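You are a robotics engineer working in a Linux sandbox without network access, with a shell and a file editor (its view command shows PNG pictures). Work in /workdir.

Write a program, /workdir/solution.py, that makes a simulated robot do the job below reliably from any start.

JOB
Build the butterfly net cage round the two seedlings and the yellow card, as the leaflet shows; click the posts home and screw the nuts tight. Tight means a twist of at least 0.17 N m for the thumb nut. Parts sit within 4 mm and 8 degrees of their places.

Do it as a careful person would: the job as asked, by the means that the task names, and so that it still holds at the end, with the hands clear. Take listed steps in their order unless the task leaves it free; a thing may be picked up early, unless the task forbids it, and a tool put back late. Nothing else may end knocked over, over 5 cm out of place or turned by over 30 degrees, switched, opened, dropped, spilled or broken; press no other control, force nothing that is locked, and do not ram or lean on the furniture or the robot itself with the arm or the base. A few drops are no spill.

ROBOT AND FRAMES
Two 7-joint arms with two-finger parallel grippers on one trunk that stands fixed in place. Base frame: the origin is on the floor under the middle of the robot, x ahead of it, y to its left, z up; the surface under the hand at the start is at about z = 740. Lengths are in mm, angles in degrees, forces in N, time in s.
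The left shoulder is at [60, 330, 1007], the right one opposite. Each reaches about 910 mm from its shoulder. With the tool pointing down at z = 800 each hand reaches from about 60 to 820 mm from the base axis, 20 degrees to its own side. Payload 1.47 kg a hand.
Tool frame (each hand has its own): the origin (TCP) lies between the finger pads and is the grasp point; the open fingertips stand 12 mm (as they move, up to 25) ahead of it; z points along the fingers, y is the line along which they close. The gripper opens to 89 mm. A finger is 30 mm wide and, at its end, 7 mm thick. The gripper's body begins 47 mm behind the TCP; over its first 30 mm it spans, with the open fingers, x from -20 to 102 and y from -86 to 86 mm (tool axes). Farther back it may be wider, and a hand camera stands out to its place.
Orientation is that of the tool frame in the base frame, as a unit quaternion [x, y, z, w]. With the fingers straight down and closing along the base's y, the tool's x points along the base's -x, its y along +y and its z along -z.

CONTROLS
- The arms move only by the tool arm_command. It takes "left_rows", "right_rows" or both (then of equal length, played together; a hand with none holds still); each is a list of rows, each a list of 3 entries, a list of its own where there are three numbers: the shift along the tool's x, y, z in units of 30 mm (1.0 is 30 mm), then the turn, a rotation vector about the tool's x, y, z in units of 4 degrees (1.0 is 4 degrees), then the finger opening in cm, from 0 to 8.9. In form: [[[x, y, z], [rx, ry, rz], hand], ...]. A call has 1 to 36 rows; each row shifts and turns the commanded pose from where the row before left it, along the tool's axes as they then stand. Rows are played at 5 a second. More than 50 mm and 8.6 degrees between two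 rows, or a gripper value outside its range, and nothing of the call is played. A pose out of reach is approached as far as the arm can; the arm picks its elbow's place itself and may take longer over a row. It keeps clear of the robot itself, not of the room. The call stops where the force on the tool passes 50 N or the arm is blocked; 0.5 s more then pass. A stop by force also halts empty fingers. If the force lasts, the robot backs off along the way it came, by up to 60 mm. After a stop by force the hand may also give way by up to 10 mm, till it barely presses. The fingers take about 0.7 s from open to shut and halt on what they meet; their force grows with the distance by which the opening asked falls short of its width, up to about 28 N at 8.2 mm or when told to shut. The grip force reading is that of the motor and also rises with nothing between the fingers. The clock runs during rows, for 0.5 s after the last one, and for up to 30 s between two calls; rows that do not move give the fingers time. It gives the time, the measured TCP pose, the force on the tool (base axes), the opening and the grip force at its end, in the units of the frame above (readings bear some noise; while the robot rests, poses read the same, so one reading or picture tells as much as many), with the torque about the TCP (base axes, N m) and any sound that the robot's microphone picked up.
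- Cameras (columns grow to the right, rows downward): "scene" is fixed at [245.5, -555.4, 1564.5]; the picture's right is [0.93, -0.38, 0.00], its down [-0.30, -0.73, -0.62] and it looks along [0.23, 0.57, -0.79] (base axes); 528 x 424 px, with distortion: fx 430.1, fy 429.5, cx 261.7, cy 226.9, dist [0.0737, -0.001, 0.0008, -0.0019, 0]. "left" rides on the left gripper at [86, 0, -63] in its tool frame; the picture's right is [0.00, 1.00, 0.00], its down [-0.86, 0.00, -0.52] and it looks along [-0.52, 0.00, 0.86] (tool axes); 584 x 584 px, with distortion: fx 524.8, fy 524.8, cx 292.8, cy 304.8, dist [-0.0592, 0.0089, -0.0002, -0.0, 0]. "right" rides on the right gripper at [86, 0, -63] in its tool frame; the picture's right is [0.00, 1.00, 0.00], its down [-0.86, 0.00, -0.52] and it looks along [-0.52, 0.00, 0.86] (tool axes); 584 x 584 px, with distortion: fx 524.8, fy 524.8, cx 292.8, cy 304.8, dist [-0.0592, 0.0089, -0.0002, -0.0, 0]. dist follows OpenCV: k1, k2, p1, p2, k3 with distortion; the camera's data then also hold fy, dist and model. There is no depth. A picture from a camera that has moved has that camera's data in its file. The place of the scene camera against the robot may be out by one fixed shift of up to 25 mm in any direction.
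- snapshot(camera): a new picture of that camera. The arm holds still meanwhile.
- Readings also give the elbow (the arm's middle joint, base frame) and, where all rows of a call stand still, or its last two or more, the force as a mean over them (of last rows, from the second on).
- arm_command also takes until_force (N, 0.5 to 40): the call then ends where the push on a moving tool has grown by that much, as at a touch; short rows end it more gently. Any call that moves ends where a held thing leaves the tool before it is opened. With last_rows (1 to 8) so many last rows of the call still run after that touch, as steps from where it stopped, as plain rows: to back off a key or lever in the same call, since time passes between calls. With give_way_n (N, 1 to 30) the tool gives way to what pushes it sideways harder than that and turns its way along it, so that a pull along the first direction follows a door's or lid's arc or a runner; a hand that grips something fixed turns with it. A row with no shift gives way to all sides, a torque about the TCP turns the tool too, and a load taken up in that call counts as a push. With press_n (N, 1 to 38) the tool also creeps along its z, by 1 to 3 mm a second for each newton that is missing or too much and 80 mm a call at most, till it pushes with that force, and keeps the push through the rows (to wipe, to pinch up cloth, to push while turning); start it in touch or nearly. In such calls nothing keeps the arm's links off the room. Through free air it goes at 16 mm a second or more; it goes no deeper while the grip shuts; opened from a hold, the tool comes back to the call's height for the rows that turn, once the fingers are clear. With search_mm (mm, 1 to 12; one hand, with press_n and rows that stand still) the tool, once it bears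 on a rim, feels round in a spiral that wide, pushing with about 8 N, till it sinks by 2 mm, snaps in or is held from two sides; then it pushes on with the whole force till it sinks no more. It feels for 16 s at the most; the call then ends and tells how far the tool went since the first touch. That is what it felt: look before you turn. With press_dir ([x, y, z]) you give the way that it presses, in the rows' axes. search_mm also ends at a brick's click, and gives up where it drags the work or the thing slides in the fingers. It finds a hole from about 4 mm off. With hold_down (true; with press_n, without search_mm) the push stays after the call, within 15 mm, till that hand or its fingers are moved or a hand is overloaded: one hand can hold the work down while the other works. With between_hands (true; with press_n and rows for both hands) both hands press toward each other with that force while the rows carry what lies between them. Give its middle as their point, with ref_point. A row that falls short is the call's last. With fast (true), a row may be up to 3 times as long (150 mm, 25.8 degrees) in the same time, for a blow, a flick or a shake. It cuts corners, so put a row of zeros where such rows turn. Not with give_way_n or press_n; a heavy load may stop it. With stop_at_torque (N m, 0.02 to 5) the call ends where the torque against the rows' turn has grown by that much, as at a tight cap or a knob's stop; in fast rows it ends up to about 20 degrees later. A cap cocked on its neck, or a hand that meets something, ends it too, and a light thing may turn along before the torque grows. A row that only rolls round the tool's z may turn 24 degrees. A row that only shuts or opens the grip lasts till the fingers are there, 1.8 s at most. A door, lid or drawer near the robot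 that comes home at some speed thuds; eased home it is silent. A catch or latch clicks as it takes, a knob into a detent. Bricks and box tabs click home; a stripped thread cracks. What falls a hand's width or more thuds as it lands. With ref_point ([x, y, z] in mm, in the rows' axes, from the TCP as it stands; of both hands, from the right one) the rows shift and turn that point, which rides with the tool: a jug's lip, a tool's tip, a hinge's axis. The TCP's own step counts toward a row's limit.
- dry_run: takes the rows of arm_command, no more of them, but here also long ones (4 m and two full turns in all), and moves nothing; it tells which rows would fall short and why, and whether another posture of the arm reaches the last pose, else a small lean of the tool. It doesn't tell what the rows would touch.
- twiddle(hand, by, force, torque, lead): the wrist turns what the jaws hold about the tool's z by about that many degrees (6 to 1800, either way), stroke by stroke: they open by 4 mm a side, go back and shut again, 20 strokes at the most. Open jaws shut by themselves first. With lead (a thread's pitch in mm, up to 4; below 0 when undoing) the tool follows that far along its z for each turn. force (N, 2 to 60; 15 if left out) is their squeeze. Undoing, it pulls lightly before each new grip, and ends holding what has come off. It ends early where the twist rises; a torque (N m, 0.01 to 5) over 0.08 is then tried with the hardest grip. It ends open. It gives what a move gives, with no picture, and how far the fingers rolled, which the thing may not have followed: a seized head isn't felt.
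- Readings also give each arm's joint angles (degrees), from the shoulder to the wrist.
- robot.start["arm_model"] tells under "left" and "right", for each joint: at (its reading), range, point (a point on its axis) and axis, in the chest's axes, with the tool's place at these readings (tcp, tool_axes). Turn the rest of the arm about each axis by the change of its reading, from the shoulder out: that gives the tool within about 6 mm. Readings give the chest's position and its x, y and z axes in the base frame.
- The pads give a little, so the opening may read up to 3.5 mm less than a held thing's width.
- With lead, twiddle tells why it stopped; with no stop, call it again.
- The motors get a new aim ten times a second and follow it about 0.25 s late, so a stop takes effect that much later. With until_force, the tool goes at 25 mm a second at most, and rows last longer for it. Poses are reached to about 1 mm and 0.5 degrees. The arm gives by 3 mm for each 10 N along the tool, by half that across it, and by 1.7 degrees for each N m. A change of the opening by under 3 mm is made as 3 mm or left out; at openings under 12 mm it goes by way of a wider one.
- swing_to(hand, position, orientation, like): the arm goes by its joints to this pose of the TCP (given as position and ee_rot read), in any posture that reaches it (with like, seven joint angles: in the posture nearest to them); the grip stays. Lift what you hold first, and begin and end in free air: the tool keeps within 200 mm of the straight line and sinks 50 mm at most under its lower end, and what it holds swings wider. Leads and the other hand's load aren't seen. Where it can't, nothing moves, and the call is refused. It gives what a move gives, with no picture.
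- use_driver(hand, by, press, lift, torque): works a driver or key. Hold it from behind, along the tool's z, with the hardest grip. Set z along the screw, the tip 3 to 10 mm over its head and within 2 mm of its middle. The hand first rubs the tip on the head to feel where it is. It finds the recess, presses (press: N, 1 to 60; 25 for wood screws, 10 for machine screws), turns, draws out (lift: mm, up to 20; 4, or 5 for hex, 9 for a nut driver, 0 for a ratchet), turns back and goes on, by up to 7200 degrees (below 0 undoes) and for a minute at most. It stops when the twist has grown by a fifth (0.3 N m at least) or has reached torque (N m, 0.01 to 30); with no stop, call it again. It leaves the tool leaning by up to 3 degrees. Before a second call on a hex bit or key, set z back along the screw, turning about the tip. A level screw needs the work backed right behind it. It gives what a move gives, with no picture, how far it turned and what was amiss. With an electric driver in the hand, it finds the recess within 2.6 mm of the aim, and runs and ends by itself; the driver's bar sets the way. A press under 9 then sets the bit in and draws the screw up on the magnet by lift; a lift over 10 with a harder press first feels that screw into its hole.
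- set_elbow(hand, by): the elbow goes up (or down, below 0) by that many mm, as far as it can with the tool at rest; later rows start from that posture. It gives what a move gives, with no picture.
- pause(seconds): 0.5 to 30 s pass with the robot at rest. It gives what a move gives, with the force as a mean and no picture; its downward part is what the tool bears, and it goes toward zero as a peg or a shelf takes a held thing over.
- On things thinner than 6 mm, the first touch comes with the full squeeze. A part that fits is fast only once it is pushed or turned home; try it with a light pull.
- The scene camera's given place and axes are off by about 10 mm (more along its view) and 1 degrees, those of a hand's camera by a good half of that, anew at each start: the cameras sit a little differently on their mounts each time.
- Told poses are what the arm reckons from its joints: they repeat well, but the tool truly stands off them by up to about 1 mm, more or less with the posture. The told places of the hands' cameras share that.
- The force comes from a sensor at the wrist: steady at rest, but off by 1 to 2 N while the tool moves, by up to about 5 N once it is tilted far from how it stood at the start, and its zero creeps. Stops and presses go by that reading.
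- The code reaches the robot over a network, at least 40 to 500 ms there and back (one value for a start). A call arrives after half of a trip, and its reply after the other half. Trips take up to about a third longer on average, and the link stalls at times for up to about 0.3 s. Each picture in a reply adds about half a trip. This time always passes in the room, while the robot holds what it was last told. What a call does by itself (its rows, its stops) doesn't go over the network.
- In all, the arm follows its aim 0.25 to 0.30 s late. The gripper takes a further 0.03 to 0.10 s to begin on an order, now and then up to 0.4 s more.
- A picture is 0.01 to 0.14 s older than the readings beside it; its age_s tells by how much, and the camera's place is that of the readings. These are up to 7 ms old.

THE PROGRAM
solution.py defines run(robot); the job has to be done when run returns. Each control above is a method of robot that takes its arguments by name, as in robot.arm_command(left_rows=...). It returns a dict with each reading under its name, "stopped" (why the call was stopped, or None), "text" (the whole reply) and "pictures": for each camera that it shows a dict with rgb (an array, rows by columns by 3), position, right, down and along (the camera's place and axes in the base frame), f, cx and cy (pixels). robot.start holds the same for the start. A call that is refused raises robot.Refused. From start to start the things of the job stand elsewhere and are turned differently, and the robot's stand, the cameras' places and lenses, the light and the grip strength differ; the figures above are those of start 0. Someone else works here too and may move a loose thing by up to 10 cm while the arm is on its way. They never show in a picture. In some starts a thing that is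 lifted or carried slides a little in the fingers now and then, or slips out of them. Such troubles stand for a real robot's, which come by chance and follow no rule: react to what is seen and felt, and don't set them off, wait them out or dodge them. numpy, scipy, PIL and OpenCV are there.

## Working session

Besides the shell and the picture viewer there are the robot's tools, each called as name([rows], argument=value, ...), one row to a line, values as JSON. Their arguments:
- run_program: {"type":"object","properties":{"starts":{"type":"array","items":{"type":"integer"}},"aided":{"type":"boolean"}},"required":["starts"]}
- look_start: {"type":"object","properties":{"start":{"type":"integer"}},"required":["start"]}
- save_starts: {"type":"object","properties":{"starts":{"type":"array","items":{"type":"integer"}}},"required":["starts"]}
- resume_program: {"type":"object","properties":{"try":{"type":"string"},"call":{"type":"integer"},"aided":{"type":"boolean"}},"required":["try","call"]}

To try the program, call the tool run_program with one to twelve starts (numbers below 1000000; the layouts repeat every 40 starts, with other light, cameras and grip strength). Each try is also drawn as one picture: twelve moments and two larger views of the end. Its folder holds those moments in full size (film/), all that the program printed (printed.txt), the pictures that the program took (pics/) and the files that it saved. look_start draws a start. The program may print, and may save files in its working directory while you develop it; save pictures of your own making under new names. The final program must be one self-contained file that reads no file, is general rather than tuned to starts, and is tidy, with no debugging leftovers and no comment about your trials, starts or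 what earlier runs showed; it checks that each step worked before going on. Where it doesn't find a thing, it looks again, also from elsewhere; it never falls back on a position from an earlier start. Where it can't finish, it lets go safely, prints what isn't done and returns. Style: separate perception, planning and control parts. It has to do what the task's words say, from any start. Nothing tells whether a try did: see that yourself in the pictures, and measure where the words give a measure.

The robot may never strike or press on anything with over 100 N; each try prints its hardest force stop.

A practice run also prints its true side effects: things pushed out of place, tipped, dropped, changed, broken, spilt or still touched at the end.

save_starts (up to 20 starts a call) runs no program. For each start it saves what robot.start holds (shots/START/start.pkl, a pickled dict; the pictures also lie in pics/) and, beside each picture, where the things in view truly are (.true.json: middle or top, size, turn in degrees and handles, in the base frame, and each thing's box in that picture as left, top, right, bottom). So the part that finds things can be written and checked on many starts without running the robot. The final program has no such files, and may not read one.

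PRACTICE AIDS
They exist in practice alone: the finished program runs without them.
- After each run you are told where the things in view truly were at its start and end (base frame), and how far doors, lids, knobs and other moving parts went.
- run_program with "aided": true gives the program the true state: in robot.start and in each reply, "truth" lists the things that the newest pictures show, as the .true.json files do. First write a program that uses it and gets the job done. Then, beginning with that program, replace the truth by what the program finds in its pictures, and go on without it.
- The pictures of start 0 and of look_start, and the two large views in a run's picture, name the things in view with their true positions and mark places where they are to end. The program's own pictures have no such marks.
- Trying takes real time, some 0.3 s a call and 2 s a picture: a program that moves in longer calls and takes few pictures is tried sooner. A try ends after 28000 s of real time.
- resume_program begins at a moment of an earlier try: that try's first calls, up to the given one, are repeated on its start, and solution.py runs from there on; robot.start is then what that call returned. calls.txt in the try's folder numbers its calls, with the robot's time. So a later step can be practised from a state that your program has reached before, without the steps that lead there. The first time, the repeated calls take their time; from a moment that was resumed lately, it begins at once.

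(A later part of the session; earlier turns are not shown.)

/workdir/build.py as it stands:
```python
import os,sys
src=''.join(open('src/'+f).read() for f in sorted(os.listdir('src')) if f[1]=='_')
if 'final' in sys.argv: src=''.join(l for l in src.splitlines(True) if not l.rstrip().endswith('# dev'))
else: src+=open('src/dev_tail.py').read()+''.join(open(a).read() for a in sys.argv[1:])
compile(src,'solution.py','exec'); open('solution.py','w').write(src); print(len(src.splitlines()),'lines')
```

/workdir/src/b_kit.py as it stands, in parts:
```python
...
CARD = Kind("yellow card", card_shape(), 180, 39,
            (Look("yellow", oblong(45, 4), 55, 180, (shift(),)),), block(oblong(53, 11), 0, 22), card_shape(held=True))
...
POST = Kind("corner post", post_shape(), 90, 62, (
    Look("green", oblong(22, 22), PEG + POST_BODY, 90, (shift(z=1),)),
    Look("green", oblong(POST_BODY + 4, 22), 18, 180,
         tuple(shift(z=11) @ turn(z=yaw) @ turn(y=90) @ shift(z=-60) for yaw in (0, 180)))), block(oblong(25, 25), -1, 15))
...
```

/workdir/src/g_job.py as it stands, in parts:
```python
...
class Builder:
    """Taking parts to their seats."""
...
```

View /workdir/v/m.png

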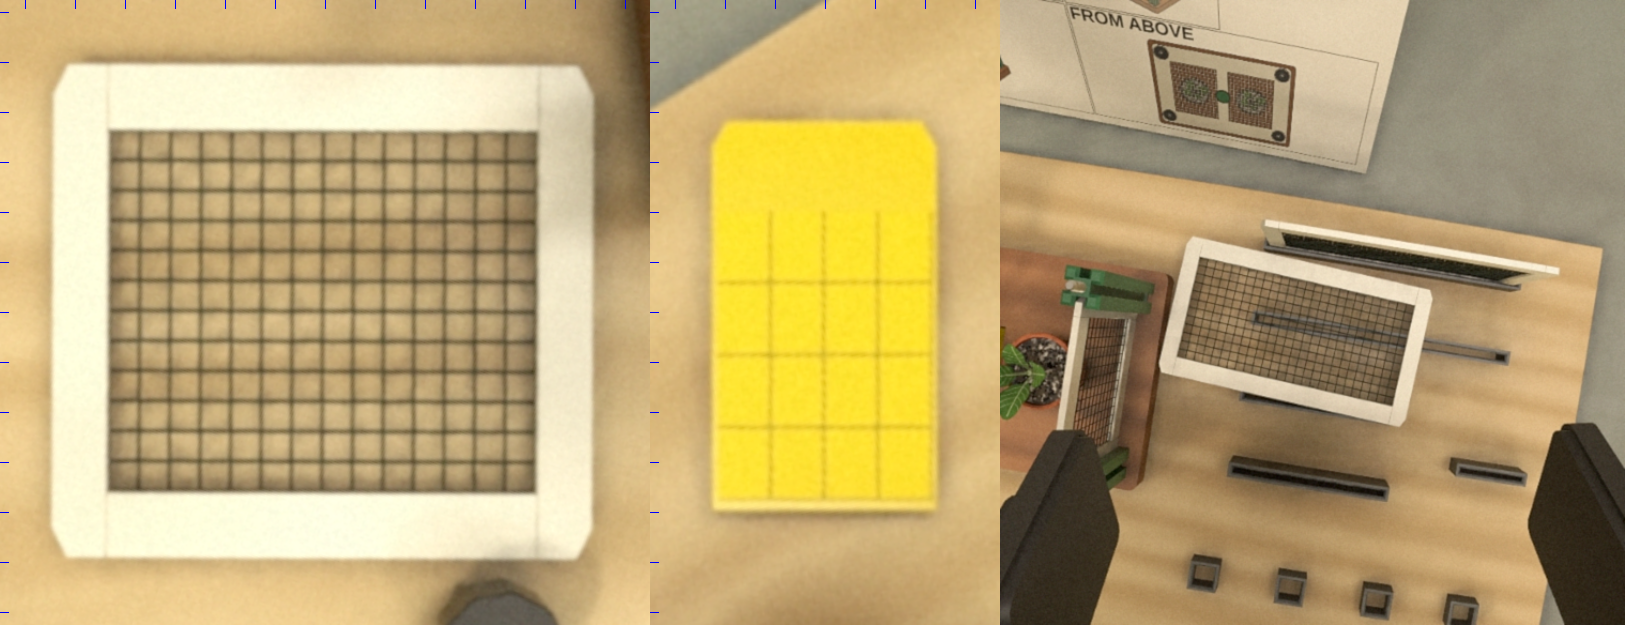

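```bash
cd /workdir && cat > x_cfg.py <<'E'

SEED, COLLECT = 2, True
KINDS_TO_DROP = [((CARD,), 1), ((POST,), 4)]
Builder.check_seat = lambda *a: None
Builder.lay_out_nuts = lambda *a: True
E
python3 build.py x_data.py x_cfg.py
```

```text
2255 lines
```

run_program(starts=[219,220,221,222,223,224,226,228,230,233], aided=true)

```text
start 219: the program ran to its end; ended at 520 s after 351 calls; force stops 0; side effects: none; picture: runs/048_start219/film.png
truly, at the start (base frame, mm): yellow pest card middle [639.0, -335.0, 789.0], turned -90.0 degrees; cauliflower seedling middle [558.0, 200.0, 794.0], turned -36.0 degrees; cauliflower seedling middle [527.0, 451.0, 794.0], turned -63.0 degrees; long net panel middle [779.0, -240.0, 799.0], turned -90.0 degrees; long net panel middle [724.0, -240.0, 799.0], turned -90.0 degrees; short net panel middle [669.0, -205.0, 799.0], turned -90.0 degrees; short net panel middle [614.0, -205.0, 799.0], turned -90.0 degrees; net roof middle [729.0, 305.0, 771.0], turned -90.0 degrees; corner post middle [529.0, -140.0, 814.0], turned -90.0 degrees; corner post middle [529.0, -205.0, 814.0], turned -90.0 degrees; corner post middle [529.0, -270.0, 814.0], turned -90.0 degrees; corner post middle [529.0, -335.0, 814.0], turned -90.0 degrees; thumb nut middle [476.0, 198.0, 757.0], turned -76.0 degrees; thumb nut middle [502.0, 313.0, 757.0], turned -85.0 degrees; thumb nut middle [474.0, 94.0, 757.0], turned -121.0 degrees; thumb nut middle [595.0, 388.0, 757.0], turned 156.0 degrees
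truly, at the end (base frame, mm): yellow pest card middle [642.0, -246.0, 757.0], turned -180.0 degrees; cauliflower seedling middle [667.0, 79.0, 799.0], turned 24.0 degrees; cauliflower seedling middle [667.0, -16.0, 799.0], turned -138.0 degrees; long net panel middle [779.0, -240.0, 799.0], turned -90.0 degrees; long net panel middle [724.0, -240.0, 799.0], turned -90.0 degrees; short net panel middle [669.0, -205.0, 799.0], turned -90.0 degrees; short net panel middle [614.0, -205.0, 799.0], turned -90.0 degrees; net roof middle [729.0, 305.0, 771.0], turned -90.0 degrees; corner post middle [726.0, -64.0, 820.0], turned 179.0 degrees; corner post middle [728.0, 126.0, 820.0], turned 0.0 degrees; corner post middle [606.0, -63.0, 820.0], turned 180.0 degrees; corner post middle [489.0, 18.0, 761.0], turned -172.0 degrees; thumb nut middle [476.0, 198.0, 757.0], turned -76.0 degrees; thumb nut middle [502.0, 313.0, 757.0], turned -85.0 degrees; thumb nut middle [474.0, 94.0, 757.0], turned -121.0 degrees; thumb nut middle [595.0, 388.0, 757.0], turned 156.0 degrees

start 220: the program ran to its end; ended at 683 s after 361 calls; force stops 0; side effects: none; picture: runs/048_start220/film.png
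truly, at the start (base frame, mm): yellow pest card middle [589.0, -285.0, 789.0], turned -90.0 degrees; cauliflower seedling middle [539.0, 270.0, 794.0], turned -90.0 degrees; cauliflower seedling middle [452.0, 458.0, 794.0], turned 33.0 degrees; long net panel middle [729.0, -190.0, 799.0], turned -90.0 degrees; long net panel middle [674.0, -190.0, 799.0], turned -90.0 degrees; short net panel middle [619.0, -155.0, 799.0], turned -90.0 degrees; short net panel middle [564.0, -155.0, 799.0], turned -90.0 degrees; net roof middle [679.0, 355.0, 771.0], turned -90.0 degrees; corner post middle [479.0, -90.0, 814.0], turned -90.0 degrees; corner post middle [479.0, -155.0, 814.0], turned -90.0 degrees; corner post middle [479.0, -220.0, 814.0], turned -90.0 degrees; corner post middle [479.0, -285.0, 814.0], turned -90.0 degrees; thumb nut middle [492.0, 362.0, 757.0], turned -25.0 degrees; thumb nut middle [431.0, 310.0, 757.0], turned 57.0 degrees; thumb nut middle [479.0, 193.0, 757.0], turned -103.0 degrees; thumb nut middle [559.0, 501.0, 757.0], turned -29.0 degrees
truly, at the end (base frame, mm): yellow pest card middle [657.0, 54.0, 769.0], turned -128.0 degrees; cauliflower seedling middle [617.0, 128.0, 799.0], turned -45.0 degrees; cauliflower seedling middle [614.0, 33.0, 799.0], turned -39.0 degrees; long net panel middle [729.0, -190.0, 799.0], turned -90.0 degrees; long net panel middle [674.0, -190.0, 799.0], turned -90.0 degrees; short net panel middle [619.0, -155.0, 799.0], turned -90.0 degrees; short net panel middle [564.0, -155.0, 799.0], turned -90.0 degrees; net roof middle [679.0, 355.0, 771.0], turned -90.0 degrees; corner post middle [674.0, -15.0, 820.0], turned -91.0 degrees; corner post middle [676.0, 175.0, 820.0], turned -1.0 degrees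; corner post middle [514.0, -42.0, 813.0], turned -85.0 degrees; corner post middle [479.0, -285.0, 814.0], turned -90.0 degrees; thumb nut middle [492.0, 362.0, 757.0], turned -25.0 degrees; thumb nut middle [431.0, 310.0, 757.0], turned 57.0 degrees; thumb nut middle [479.0, 193.0, 757.0], turned -103.0 degrees; thumb nut middle [559.0, 501.0, 757.0], turned -29.0 degrees
Planning again: a seedling is not where it was.

start 221: the program ran to its end; ended at 577 s after 347 calls; force stops 0; side effects: none; picture: runs/048_start221/film.png
truly, at the start (base frame, mm): yellow pest card middle [489.0, -285.0, 789.0], turned -90.0 degrees; cauliflower seedling middle [432.0, 239.0, 794.0], turned -75.0 degrees; cauliflower seedling middle [451.0, 384.0, 794.0], turned 17.0 degrees; long net panel middle [629.0, -190.0, 799.0], turned -90.0 degrees; long net panel middle [574.0, -190.0, 799.0], turned -90.0 degrees; short net panel middle [519.0, -155.0, 799.0], turned -90.0 degrees; short net panel middle [464.0, -155.0, 799.0], turned -90.0 degrees; net roof middle [579.0, 355.0, 771.0], turned -90.0 degrees; corner post middle [379.0, -90.0, 814.0], turned -90.0 degrees; corner post middle [379.0, -155.0, 814.0], turned -90.0 degrees; corner post middle [379.0, -220.0, 814.0], turned -90.0 degrees; corner post middle [379.0, -285.0, 814.0], turned -90.0 degrees; thumb nut middle [321.0, 340.0, 757.0], turned 109.0 degrees; thumb nut middle [469.0, 487.0, 757.0], turned 127.0 degrees; thumb nut middle [323.0, 209.0, 757.0], turned -150.0 degrees; thumb nut middle [397.0, 304.0, 757.0], turned 62.0 degrees
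truly, at the end (base frame, mm): yellow pest card middle [455.0, 120.0, 769.0], turned -129.0 degrees; cauliflower seedling middle [516.0, 127.0, 799.0], turned -75.0 degrees; cauliflower seedling middle [516.0, 33.0, 799.0], turned -59.0 degrees; long net panel middle [629.0, -190.0, 799.0], turned -90.0 degrees; long net panel middle [574.0, -190.0, 799.0], turned -90.0 degrees; short net panel middle [519.0, -155.0, 799.0], turned -90.0 degrees; short net panel middle [464.0, -155.0, 799.0], turned -90.0 degrees; net roof middle [579.0, 355.0, 771.0], turned -90.0 degrees; corner post middle [456.0, 176.0, 820.0], turned -90.0 degrees; corner post middle [453.0, -1.0, 831.0], turned -91.0 degrees; corner post middle [576.0, 176.0, 820.0], turned 0.0 degrees; corner post middle [575.0, -14.0, 820.0], turned -90.0 degrees; thumb nut middle [321.0, 340.0, 757.0], turned 109.0 degrees; thumb nut middle [469.0, 487.0, 757.0], turned 127.0 degrees; thumb nut middle [323.0, 209.0, 757.0], turned -150.0 degrees; thumb nut middle [397.0, 304.0, 757.0], turned 62.0 degrees

start 222: the program ran to its end; ended at 532 s after 360 calls; force stops 1, the hardest at 50 N; side effects: none; picture: runs/048_start222/film.png
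truly, at the start (base frame, mm): yellow pest card middle [489.0, -435.0, 789.0], turned -90.0 degrees; cauliflower seedling middle [446.0, 107.0, 794.0], turned 78.0 degrees; cauliflower seedling middle [353.0, -87.0, 794.0], turned -12.0 degrees; long net panel middle [629.0, -340.0, 799.0], turned -90.0 degrees; long net panel middle [574.0, -340.0, 799.0], turned -90.0 degrees; short net panel middle [519.0, -305.0, 799.0], turned -90.0 degrees; short net panel middle [464.0, -305.0, 799.0], turned -90.0 degrees; net roof middle [579.0, 205.0, 771.0], turned -90.0 degrees; corner post middle [379.0, -240.0, 814.0], turned -90.0 degrees; corner post middle [379.0, -305.0, 814.0], turned -90.0 degrees; corner post middle [379.0, -370.0, 814.0], turned -90.0 degrees; corner post middle [379.0, -435.0, 814.0], turned -90.0 degrees; thumb nut middle [408.0, 216.0, 757.0], turned -156.0 degrees; thumb nut middle [359.0, 283.0, 757.0], turned 71.0 degrees; thumb nut middle [381.0, 38.0, 757.0], turned 156.0 degrees; thumb nut middle [331.0, 331.0, 757.0], turned -170.0 degrees
truly, at the end (base frame, mm): yellow pest card middle [536.0, -63.0, 769.0], turned -73.0 degrees; cauliflower seedling middle [518.0, -19.0, 799.0], turned 93.0 degrees; cauliflower seedling middle [519.0, -113.0, 799.0], turned -12.0 degrees; long net panel middle [630.0, -340.0, 799.0], turned -90.0 degrees; long net panel middle [575.0, -340.0, 799.0], turned -90.0 degrees; short net panel middle [520.0, -305.0, 799.0], turned -90.0 degrees; short net panel middle [465.0, -305.0, 799.0], turned -90.0 degrees; net roof middle [580.0, 205.0, 771.0], turned -90.0 degrees; corner post middle [578.0, 28.0, 820.0], turned 0.0 degrees; corner post middle [419.0, -248.0, 761.0], turned 132.0 degrees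; corner post middle [458.0, 28.0, 820.0], turned 90.0 degrees; corner post middle [578.0, -162.0, 820.0], turned 0.0 degrees; thumb nut middle [409.0, 216.0, 757.0], turned -156.0 degrees; thumb nut middle [382.0, 38.0, 757.0], turned 156.0 degrees; cage board middle [495.0, -70.0, 756.0], turned -90.0 degrees; cage base middle [518.0, -67.0, 759.0], turned -90.0 degrees

start 223: the program ran to its end; ended at 319 s after 248 calls; force stops 0; side effects: none; picture: runs/048_start223/film.png
truly, at the start (base frame, mm): yellow pest card middle [639.0, -385.0, 789.0], turned -90.0 degrees; cauliflower seedling middle [589.0, 170.0, 794.0], turned -90.0 degrees; cauliflower seedling middle [568.0, 281.0, 794.0], turned -175.0 degrees; long net panel middle [779.0, -290.0, 799.0], turned -90.0 degrees; long net panel middle [724.0, -290.0, 799.0], turned -90.0 degrees; short net panel middle [669.0, -255.0, 799.0], turned -90.0 degrees; short net panel middle [614.0, -255.0, 799.0], turned -90.0 degrees; net roof middle [729.0, 255.0, 771.0], turned -90.0 degrees; corner post middle [529.0, -190.0, 814.0], turned -90.0 degrees; corner post middle [529.0, -255.0, 814.0], turned -90.0 degrees; corner post middle [529.0, -320.0, 814.0], turned -90.0 degrees; corner post middle [529.0, -385.0, 814.0], turned -90.0 degrees; thumb nut middle [508.0, 50.0, 757.0], turned 42.0 degrees; thumb nut middle [487.0, 373.0, 757.0], turned -89.0 degrees; thumb nut middle [455.0, 122.0, 747.0], turned 102.0 degrees; thumb nut middle [487.0, 251.0, 757.0], turned 21.0 degrees
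truly, at the end (base frame, mm): yellow pest card middle [645.0, -154.0, 763.0], turned 5.0 degrees; cauliflower seedling middle [664.0, -67.0, 799.0], turned -120.0 degrees; cauliflower seedling middle [665.0, 27.0, 799.0], turned -130.0 degrees; long net panel middle [779.0, -290.0, 799.0], turned -90.0 degrees; long net panel middle [724.0, -290.0, 799.0], turned -90.0 degrees; short net panel middle [669.0, -255.0, 799.0], turned -90.0 degrees; short net panel middle [614.0, -255.0, 799.0], turned -90.0 degrees; net roof middle [729.0, 255.0, 771.0], turned -90.0 degrees; corner post middle [708.0, -116.0, 831.0], turned -176.0 degrees; corner post middle [529.0, -255.0, 814.0], turned -90.0 degrees; corner post middle [529.0, -320.0, 814.0], turned -90.0 degrees; corner post middle [529.0, -385.0, 814.0], turned -90.0 degrees; thumb nut middle [508.0, 50.0, 757.0], turned 42.0 degrees; thumb nut middle [455.0, 122.0, 747.0], turned 102.0 degrees; cage base middle [664.0, -20.0, 759.0], turned -90.0 degrees; cage board middle [644.0, -20.0, 756.0], turned -90.0 degrees

start 224: the program ran to its end; ended at 559 s after 331 calls; force stops 0; side effects: none; picture: runs/048_start224/film.png
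truly, at the start (base frame, mm): yellow pest card middle [539.0, -285.0, 789.0], turned -90.0 degrees; cauliflower seedling middle [489.0, 270.0, 794.0], turned -90.0 degrees; cauliflower seedling middle [381.0, 395.0, 794.0], turned 176.0 degrees; long net panel middle [679.0, -190.0, 799.0], turned -90.0 degrees; long net panel middle [624.0, -190.0, 799.0], turned -90.0 degrees; short net panel middle [569.0, -155.0, 799.0], turned -90.0 degrees; short net panel middle [514.0, -155.0, 799.0], turned -90.0 degrees; net roof middle [629.0, 355.0, 771.0], turned -90.0 degrees; corner post middle [429.0, -90.0, 814.0], turned -90.0 degrees; corner post middle [429.0, -155.0, 814.0], turned -90.0 degrees; corner post middle [429.0, -220.0, 814.0], turned -90.0 degrees; corner post middle [429.0, -285.0, 814.0], turned -90.0 degrees; thumb nut middle [371.0, 60.0, 757.0], turned 10.0 degrees; thumb nut middle [388.0, 163.0, 757.0], turned -14.0 degrees; thumb nut middle [415.0, 507.0, 757.0], turned -151.0 degrees; thumb nut middle [488.0, 471.0, 757.0], turned -179.0 degrees
truly, at the end (base frame, mm): yellow pest card middle [545.0, -91.0, 789.0], turned -138.0 degrees; cauliflower seedling middle [566.0, 127.0, 799.0], turned -31.0 degrees; cauliflower seedling middle [565.0, 34.0, 799.0], turned 101.0 degrees; long net panel middle [679.0, -190.0, 799.0], turned -90.0 degrees; long net panel middle [624.0, -190.0, 799.0], turned -90.0 degrees; short net panel middle [569.0, -155.0, 799.0], turned -90.0 degrees; short net panel middle [514.0, -155.0, 799.0], turned -90.0 degrees; net roof middle [629.0, 355.0, 771.0], turned -90.0 degrees; corner post middle [505.0, -15.0, 820.0], turned -90.0 degrees; corner post middle [626.0, 174.0, 820.0], turned 1.0 degrees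; corner post middle [625.0, -16.0, 820.0], turned 0.0 degrees; corner post middle [518.0, 223.0, 774.0], turned -90.0 degrees; thumb nut middle [371.0, 60.0, 757.0], turned 10.0 degrees; thumb nut middle [388.0, 163.0, 757.0], turned -14.0 degrees; thumb nut middle [415.0, 507.0, 757.0], turned -151.0 degrees; thumb nut middle [488.0, 471.0, 757.0], turned -180.0 degrees

start 226: the program ran to its end; ended at 602 s after 335 calls; force stops 0; side effects: none; picture: runs/048_start226/film.png
truly, at the start (base frame, mm): yellow pest card middle [439.0, -335.0, 789.0], turned -90.0 degrees; cauliflower seedling middle [389.0, 220.0, 794.0], turned -90.0 degrees; cauliflower seedling middle [389.0, 310.0, 794.0], turned -50.0 degrees; long net panel middle [579.0, -240.0, 799.0], turned -90.0 degrees; long net panel middle [524.0, -240.0, 799.0], turned -90.0 degrees; short net panel middle [469.0, -205.0, 799.0], turned -90.0 degrees; short net panel middle [414.0, -205.0, 799.0], turned -90.0 degrees; net roof middle [529.0, 305.0, 771.0], turned -90.0 degrees; corner post middle [329.0, -140.0, 814.0], turned -90.0 degrees; corner post middle [329.0, -205.0, 814.0], turned -90.0 degrees; corner post middle [329.0, -270.0, 814.0], turned -90.0 degrees; corner post middle [329.0, -335.0, 814.0], turned -90.0 degrees; thumb nut middle [329.0, 486.0, 752.0], turned -175.0 degrees; thumb nut middle [307.0, -7.0, 757.0], turned 41.0 degrees; thumb nut middle [299.0, 147.0, 757.0], turned -99.0 degrees; thumb nut middle [276.0, 381.0, 757.0], turned 93.0 degrees
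truly, at the end (base frame, mm): yellow pest card middle [442.0, -264.0, 789.0], turned -71.0 degrees; cauliflower seedling middle [465.0, -18.0, 799.0], turned -105.0 degrees; cauliflower seedling middle [465.0, 76.0, 799.0], turned -50.0 degrees; long net panel middle [579.0, -240.0, 799.0], turned -90.0 degrees; long net panel middle [524.0, -240.0, 799.0], turned -90.0 degrees; short net panel middle [469.0, -205.0, 799.0], turned -90.0 degrees; short net panel middle [414.0, -205.0, 799.0], turned -90.0 degrees; net roof middle [529.0, 305.0, 771.0], turned -90.0 degrees; corner post middle [405.0, 110.0, 831.0], turned 2.0 degrees; corner post middle [405.0, -65.0, 820.0], turned -90.0 degrees; corner post middle [525.0, -65.0, 820.0], turned -90.0 degrees; corner post middle [525.0, 125.0, 820.0], turned 0.0 degrees; thumb nut middle [329.0, 486.0, 752.0], turned -175.0 degrees; thumb nut middle [307.0, -7.0, 757.0], turned 41.0 degrees; thumb nut middle [299.0, 147.0, 757.0], turned -99.0 degrees; thumb nut middle [276.0, 381.0, 757.0], turned 93.0 degrees

start 228: the program ran to its end; ended at 443 s after 243 calls; force stops 0; side effects: none; picture: runs/048_start228/film.png
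truly, at the start (base frame, mm): yellow pest card middle [439.0, -285.0, 789.0], turned -90.0 degrees; cauliflower seedling middle [389.0, 270.0, 794.0], turned -90.0 degrees; cauliflower seedling middle [313.0, 287.0, 794.0], turned -117.0 degrees; long net panel middle [579.0, -190.0, 799.0], turned -90.0 degrees; long net panel middle [524.0, -190.0, 799.0], turned -90.0 degrees; short net panel middle [469.0, -155.0, 799.0], turned -90.0 degrees; short net panel middle [414.0, -155.0, 799.0], turned -90.0 degrees; net roof middle [529.0, 355.0, 771.0], turned -90.0 degrees; corner post middle [329.0, -90.0, 814.0], turned -90.0 degrees; corner post middle [329.0, -155.0, 814.0], turned -90.0 degrees; corner post middle [329.0, -220.0, 814.0], turned -90.0 degrees; corner post middle [329.0, -285.0, 814.0], turned -90.0 degrees; thumb nut middle [259.0, 381.0, 750.0], turned -111.0 degrees; thumb nut middle [291.0, 124.0, 757.0], turned -165.0 degrees; thumb nut middle [259.0, 201.0, 750.0], turned -62.0 degrees; thumb nut middle [343.0, 488.0, 757.0], turned 35.0 degrees
truly, at the end (base frame, mm): yellow pest card middle [474.0, -55.0, 763.0], turned 142.0 degrees; cauliflower seedling middle [465.0, 127.0, 799.0], turned -45.0 degrees; cauliflower seedling middle [463.0, 32.0, 799.0], turned -162.0 degrees; long net panel middle [579.0, -190.0, 799.0], turned -90.0 degrees; long net panel middle [524.0, -190.0, 799.0], turned -90.0 degrees; short net panel middle [469.0, -155.0, 799.0], turned -90.0 degrees; short net panel middle [414.0, -155.0, 799.0], turned -90.0 degrees; net roof middle [529.0, 355.0, 771.0], turned -90.0 degrees; corner post middle [329.0, -90.0, 814.0], turned -90.0 degrees; corner post middle [329.0, -155.0, 814.0], turned -90.0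 degrees; corner post middle [344.0, -188.0, 813.0], turned -84.0 degrees; corner post middle [329.0, -285.0, 814.0], turned -90.0 degrees; thumb nut middle [259.0, 381.0, 750.0], turned -111.0 degrees; thumb nut middle [291.0, 124.0, 757.0], turned -165.0 degrees; thumb nut middle [259.0, 201.0, 750.0], turned -62.0 degrees; thumb nut middle [343.0, 488.0, 757.0], turned 35.0 degrees

start 230: the program ran to its end; ended at 445 s after 249 calls; force stops 0; side effects: none; picture: runs/048_start230/film.png
truly, at the start (base frame, mm): yellow pest card middle [439.0, -335.0, 789.0], turned -90.0 degrees; cauliflower seedling middle [346.0, 217.0, 794.0], turned 159.0 degrees; cauliflower seedling middle [343.0, 355.0, 794.0], turned -174.0 degrees; long net panel middle [579.0, -240.0, 799.0], turned -90.0 degrees; long net panel middle [524.0, -240.0, 799.0], turned -90.0 degrees; short net panel middle [469.0, -205.0, 799.0], turned -90.0 degrees; short net panel middle [414.0, -205.0, 799.0], turned -90.0 degrees; net roof middle [529.0, 305.0, 771.0], turned -90.0 degrees; corner post middle [329.0, -140.0, 814.0], turned -90.0 degrees; corner post middle [329.0, -205.0, 814.0], turned -90.0 degrees; corner post middle [329.0, -270.0, 814.0], turned -90.0 degrees; corner post middle [329.0, -335.0, 814.0], turned -90.0 degrees; thumb nut middle [274.0, 114.0, 757.0], turned 78.0 degrees; thumb nut middle [260.0, 338.0, 751.0], turned -103.0 degrees; thumb nut middle [322.0, 458.0, 757.0], turned -47.0 degrees; thumb nut middle [280.0, 248.0, 757.0], turned 4.0 degrees
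truly, at the end (base frame, mm): yellow pest card middle [471.0, -113.0, 762.0], turned -50.0 degrees; cauliflower seedling middle [465.0, 78.0, 799.0], turned 158.0 degrees; cauliflower seedling middle [464.0, -16.0, 799.0], turned 127.0 degrees; long net panel middle [579.0, -240.0, 799.0], turned -90.0 degrees; long net panel middle [524.0, -240.0, 799.0], turned -90.0 degrees; short net panel middle [469.0, -205.0, 799.0], turned -90.0 degrees; short net panel middle [414.0, -205.0, 799.0], turned -90.0 degrees; net roof middle [529.0, 305.0, 771.0], turned -90.0 degrees; corner post middle [329.0, -140.0, 814.0], turned -90.0 degrees; corner post middle [329.0, -205.0, 814.0], turned -90.0 degrees; corner post middle [271.0, -252.0, 761.0], turned -66.0 degrees; corner post middle [329.0, -335.0, 814.0], turned -90.0 degrees; thumb nut middle [274.0, 114.0, 757.0], turned 78.0 degrees; thumb nut middle [260.0, 338.0, 751.0], turned -103.0 degrees; thumb nut middle [322.0, 458.0, 757.0], turned -47.0 degrees; thumb nut middle [280.0, 248.0, 757.0], turned 4.0 degrees

start 233: the program ran to its end; ended at 505 s after 341 calls; force stops 0; side effects: none; picture: runs/048_start233/film.png
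truly, at the start (base frame, mm): yellow pest card middle [539.0, -335.0, 789.0], turned -90.0 degrees; cauliflower seedling middle [489.0, 220.0, 794.0], turned -90.0 degrees; cauliflower seedling middle [474.0, 451.0, 794.0], turned -164.0 degrees; long net panel middle [679.0, -240.0, 799.0], turned -90.0 degrees; long net panel middle [624.0, -240.0, 799.0], turned -90.0 degrees; short net panel middle [569.0, -205.0, 799.0], turned -90.0 degrees; short net panel middle [514.0, -205.0, 799.0], turned -90.0 degrees; net roof middle [629.0, 305.0, 771.0], turned -90.0 degrees; corner post middle [429.0, -140.0, 814.0], turned -90.0 degrees; corner post middle [429.0, -205.0, 814.0], turned -90.0 degrees; corner post middle [429.0, -270.0, 814.0], turned -90.0 degrees; corner post middle [429.0, -335.0, 814.0], turned -90.0 degrees; thumb nut middle [420.0, 270.0, 757.0], turned 71.0 degrees; thumb nut middle [416.0, 148.0, 757.0], turned -77.0 degrees; thumb nut middle [410.0, 19.0, 757.0], turned -12.0 degrees; thumb nut middle [528.0, 304.0, 757.0], turned -9.0 degrees
truly, at the end (base frame, mm): yellow pest card middle [548.0, -173.0, 788.0], turned -58.0 degrees; cauliflower seedling middle [566.0, -17.0, 799.0], turned -135.0 degrees; cauliflower seedling middle [565.0, 77.0, 799.0], turned -135.0 degrees; long net panel middle [679.0, -240.0, 799.0], turned -90.0 degrees; long net panel middle [624.0, -240.0, 799.0], turned -90.0 degrees; short net panel middle [570.0, -205.0, 800.0], turned -90.0 degrees; short net panel middle [514.0, -205.0, 799.0], turned -90.0 degrees; net roof middle [629.0, 305.0, 771.0], turned -90.0 degrees; corner post middle [626.0, -65.0, 820.0], turned -180.0 degrees; corner post middle [625.0, 125.0, 820.0], turned 0.0 degrees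; corner post middle [506.0, -66.0, 820.0], turned -90.0 degrees; corner post middle [452.0, -21.0, 761.0], turned -62.0 degrees; thumb nut middle [420.0, 270.0, 757.0], turned 71.0 degrees; thumb nut middle [416.0, 148.0, 757.0], turned -77.0 degrees; thumb nut middle [410.0, 19.0, 757.0], turned -12.0 degrees; thumb nut middle [528.0, 304.0, 757.0], turned -9.0 degrees
```

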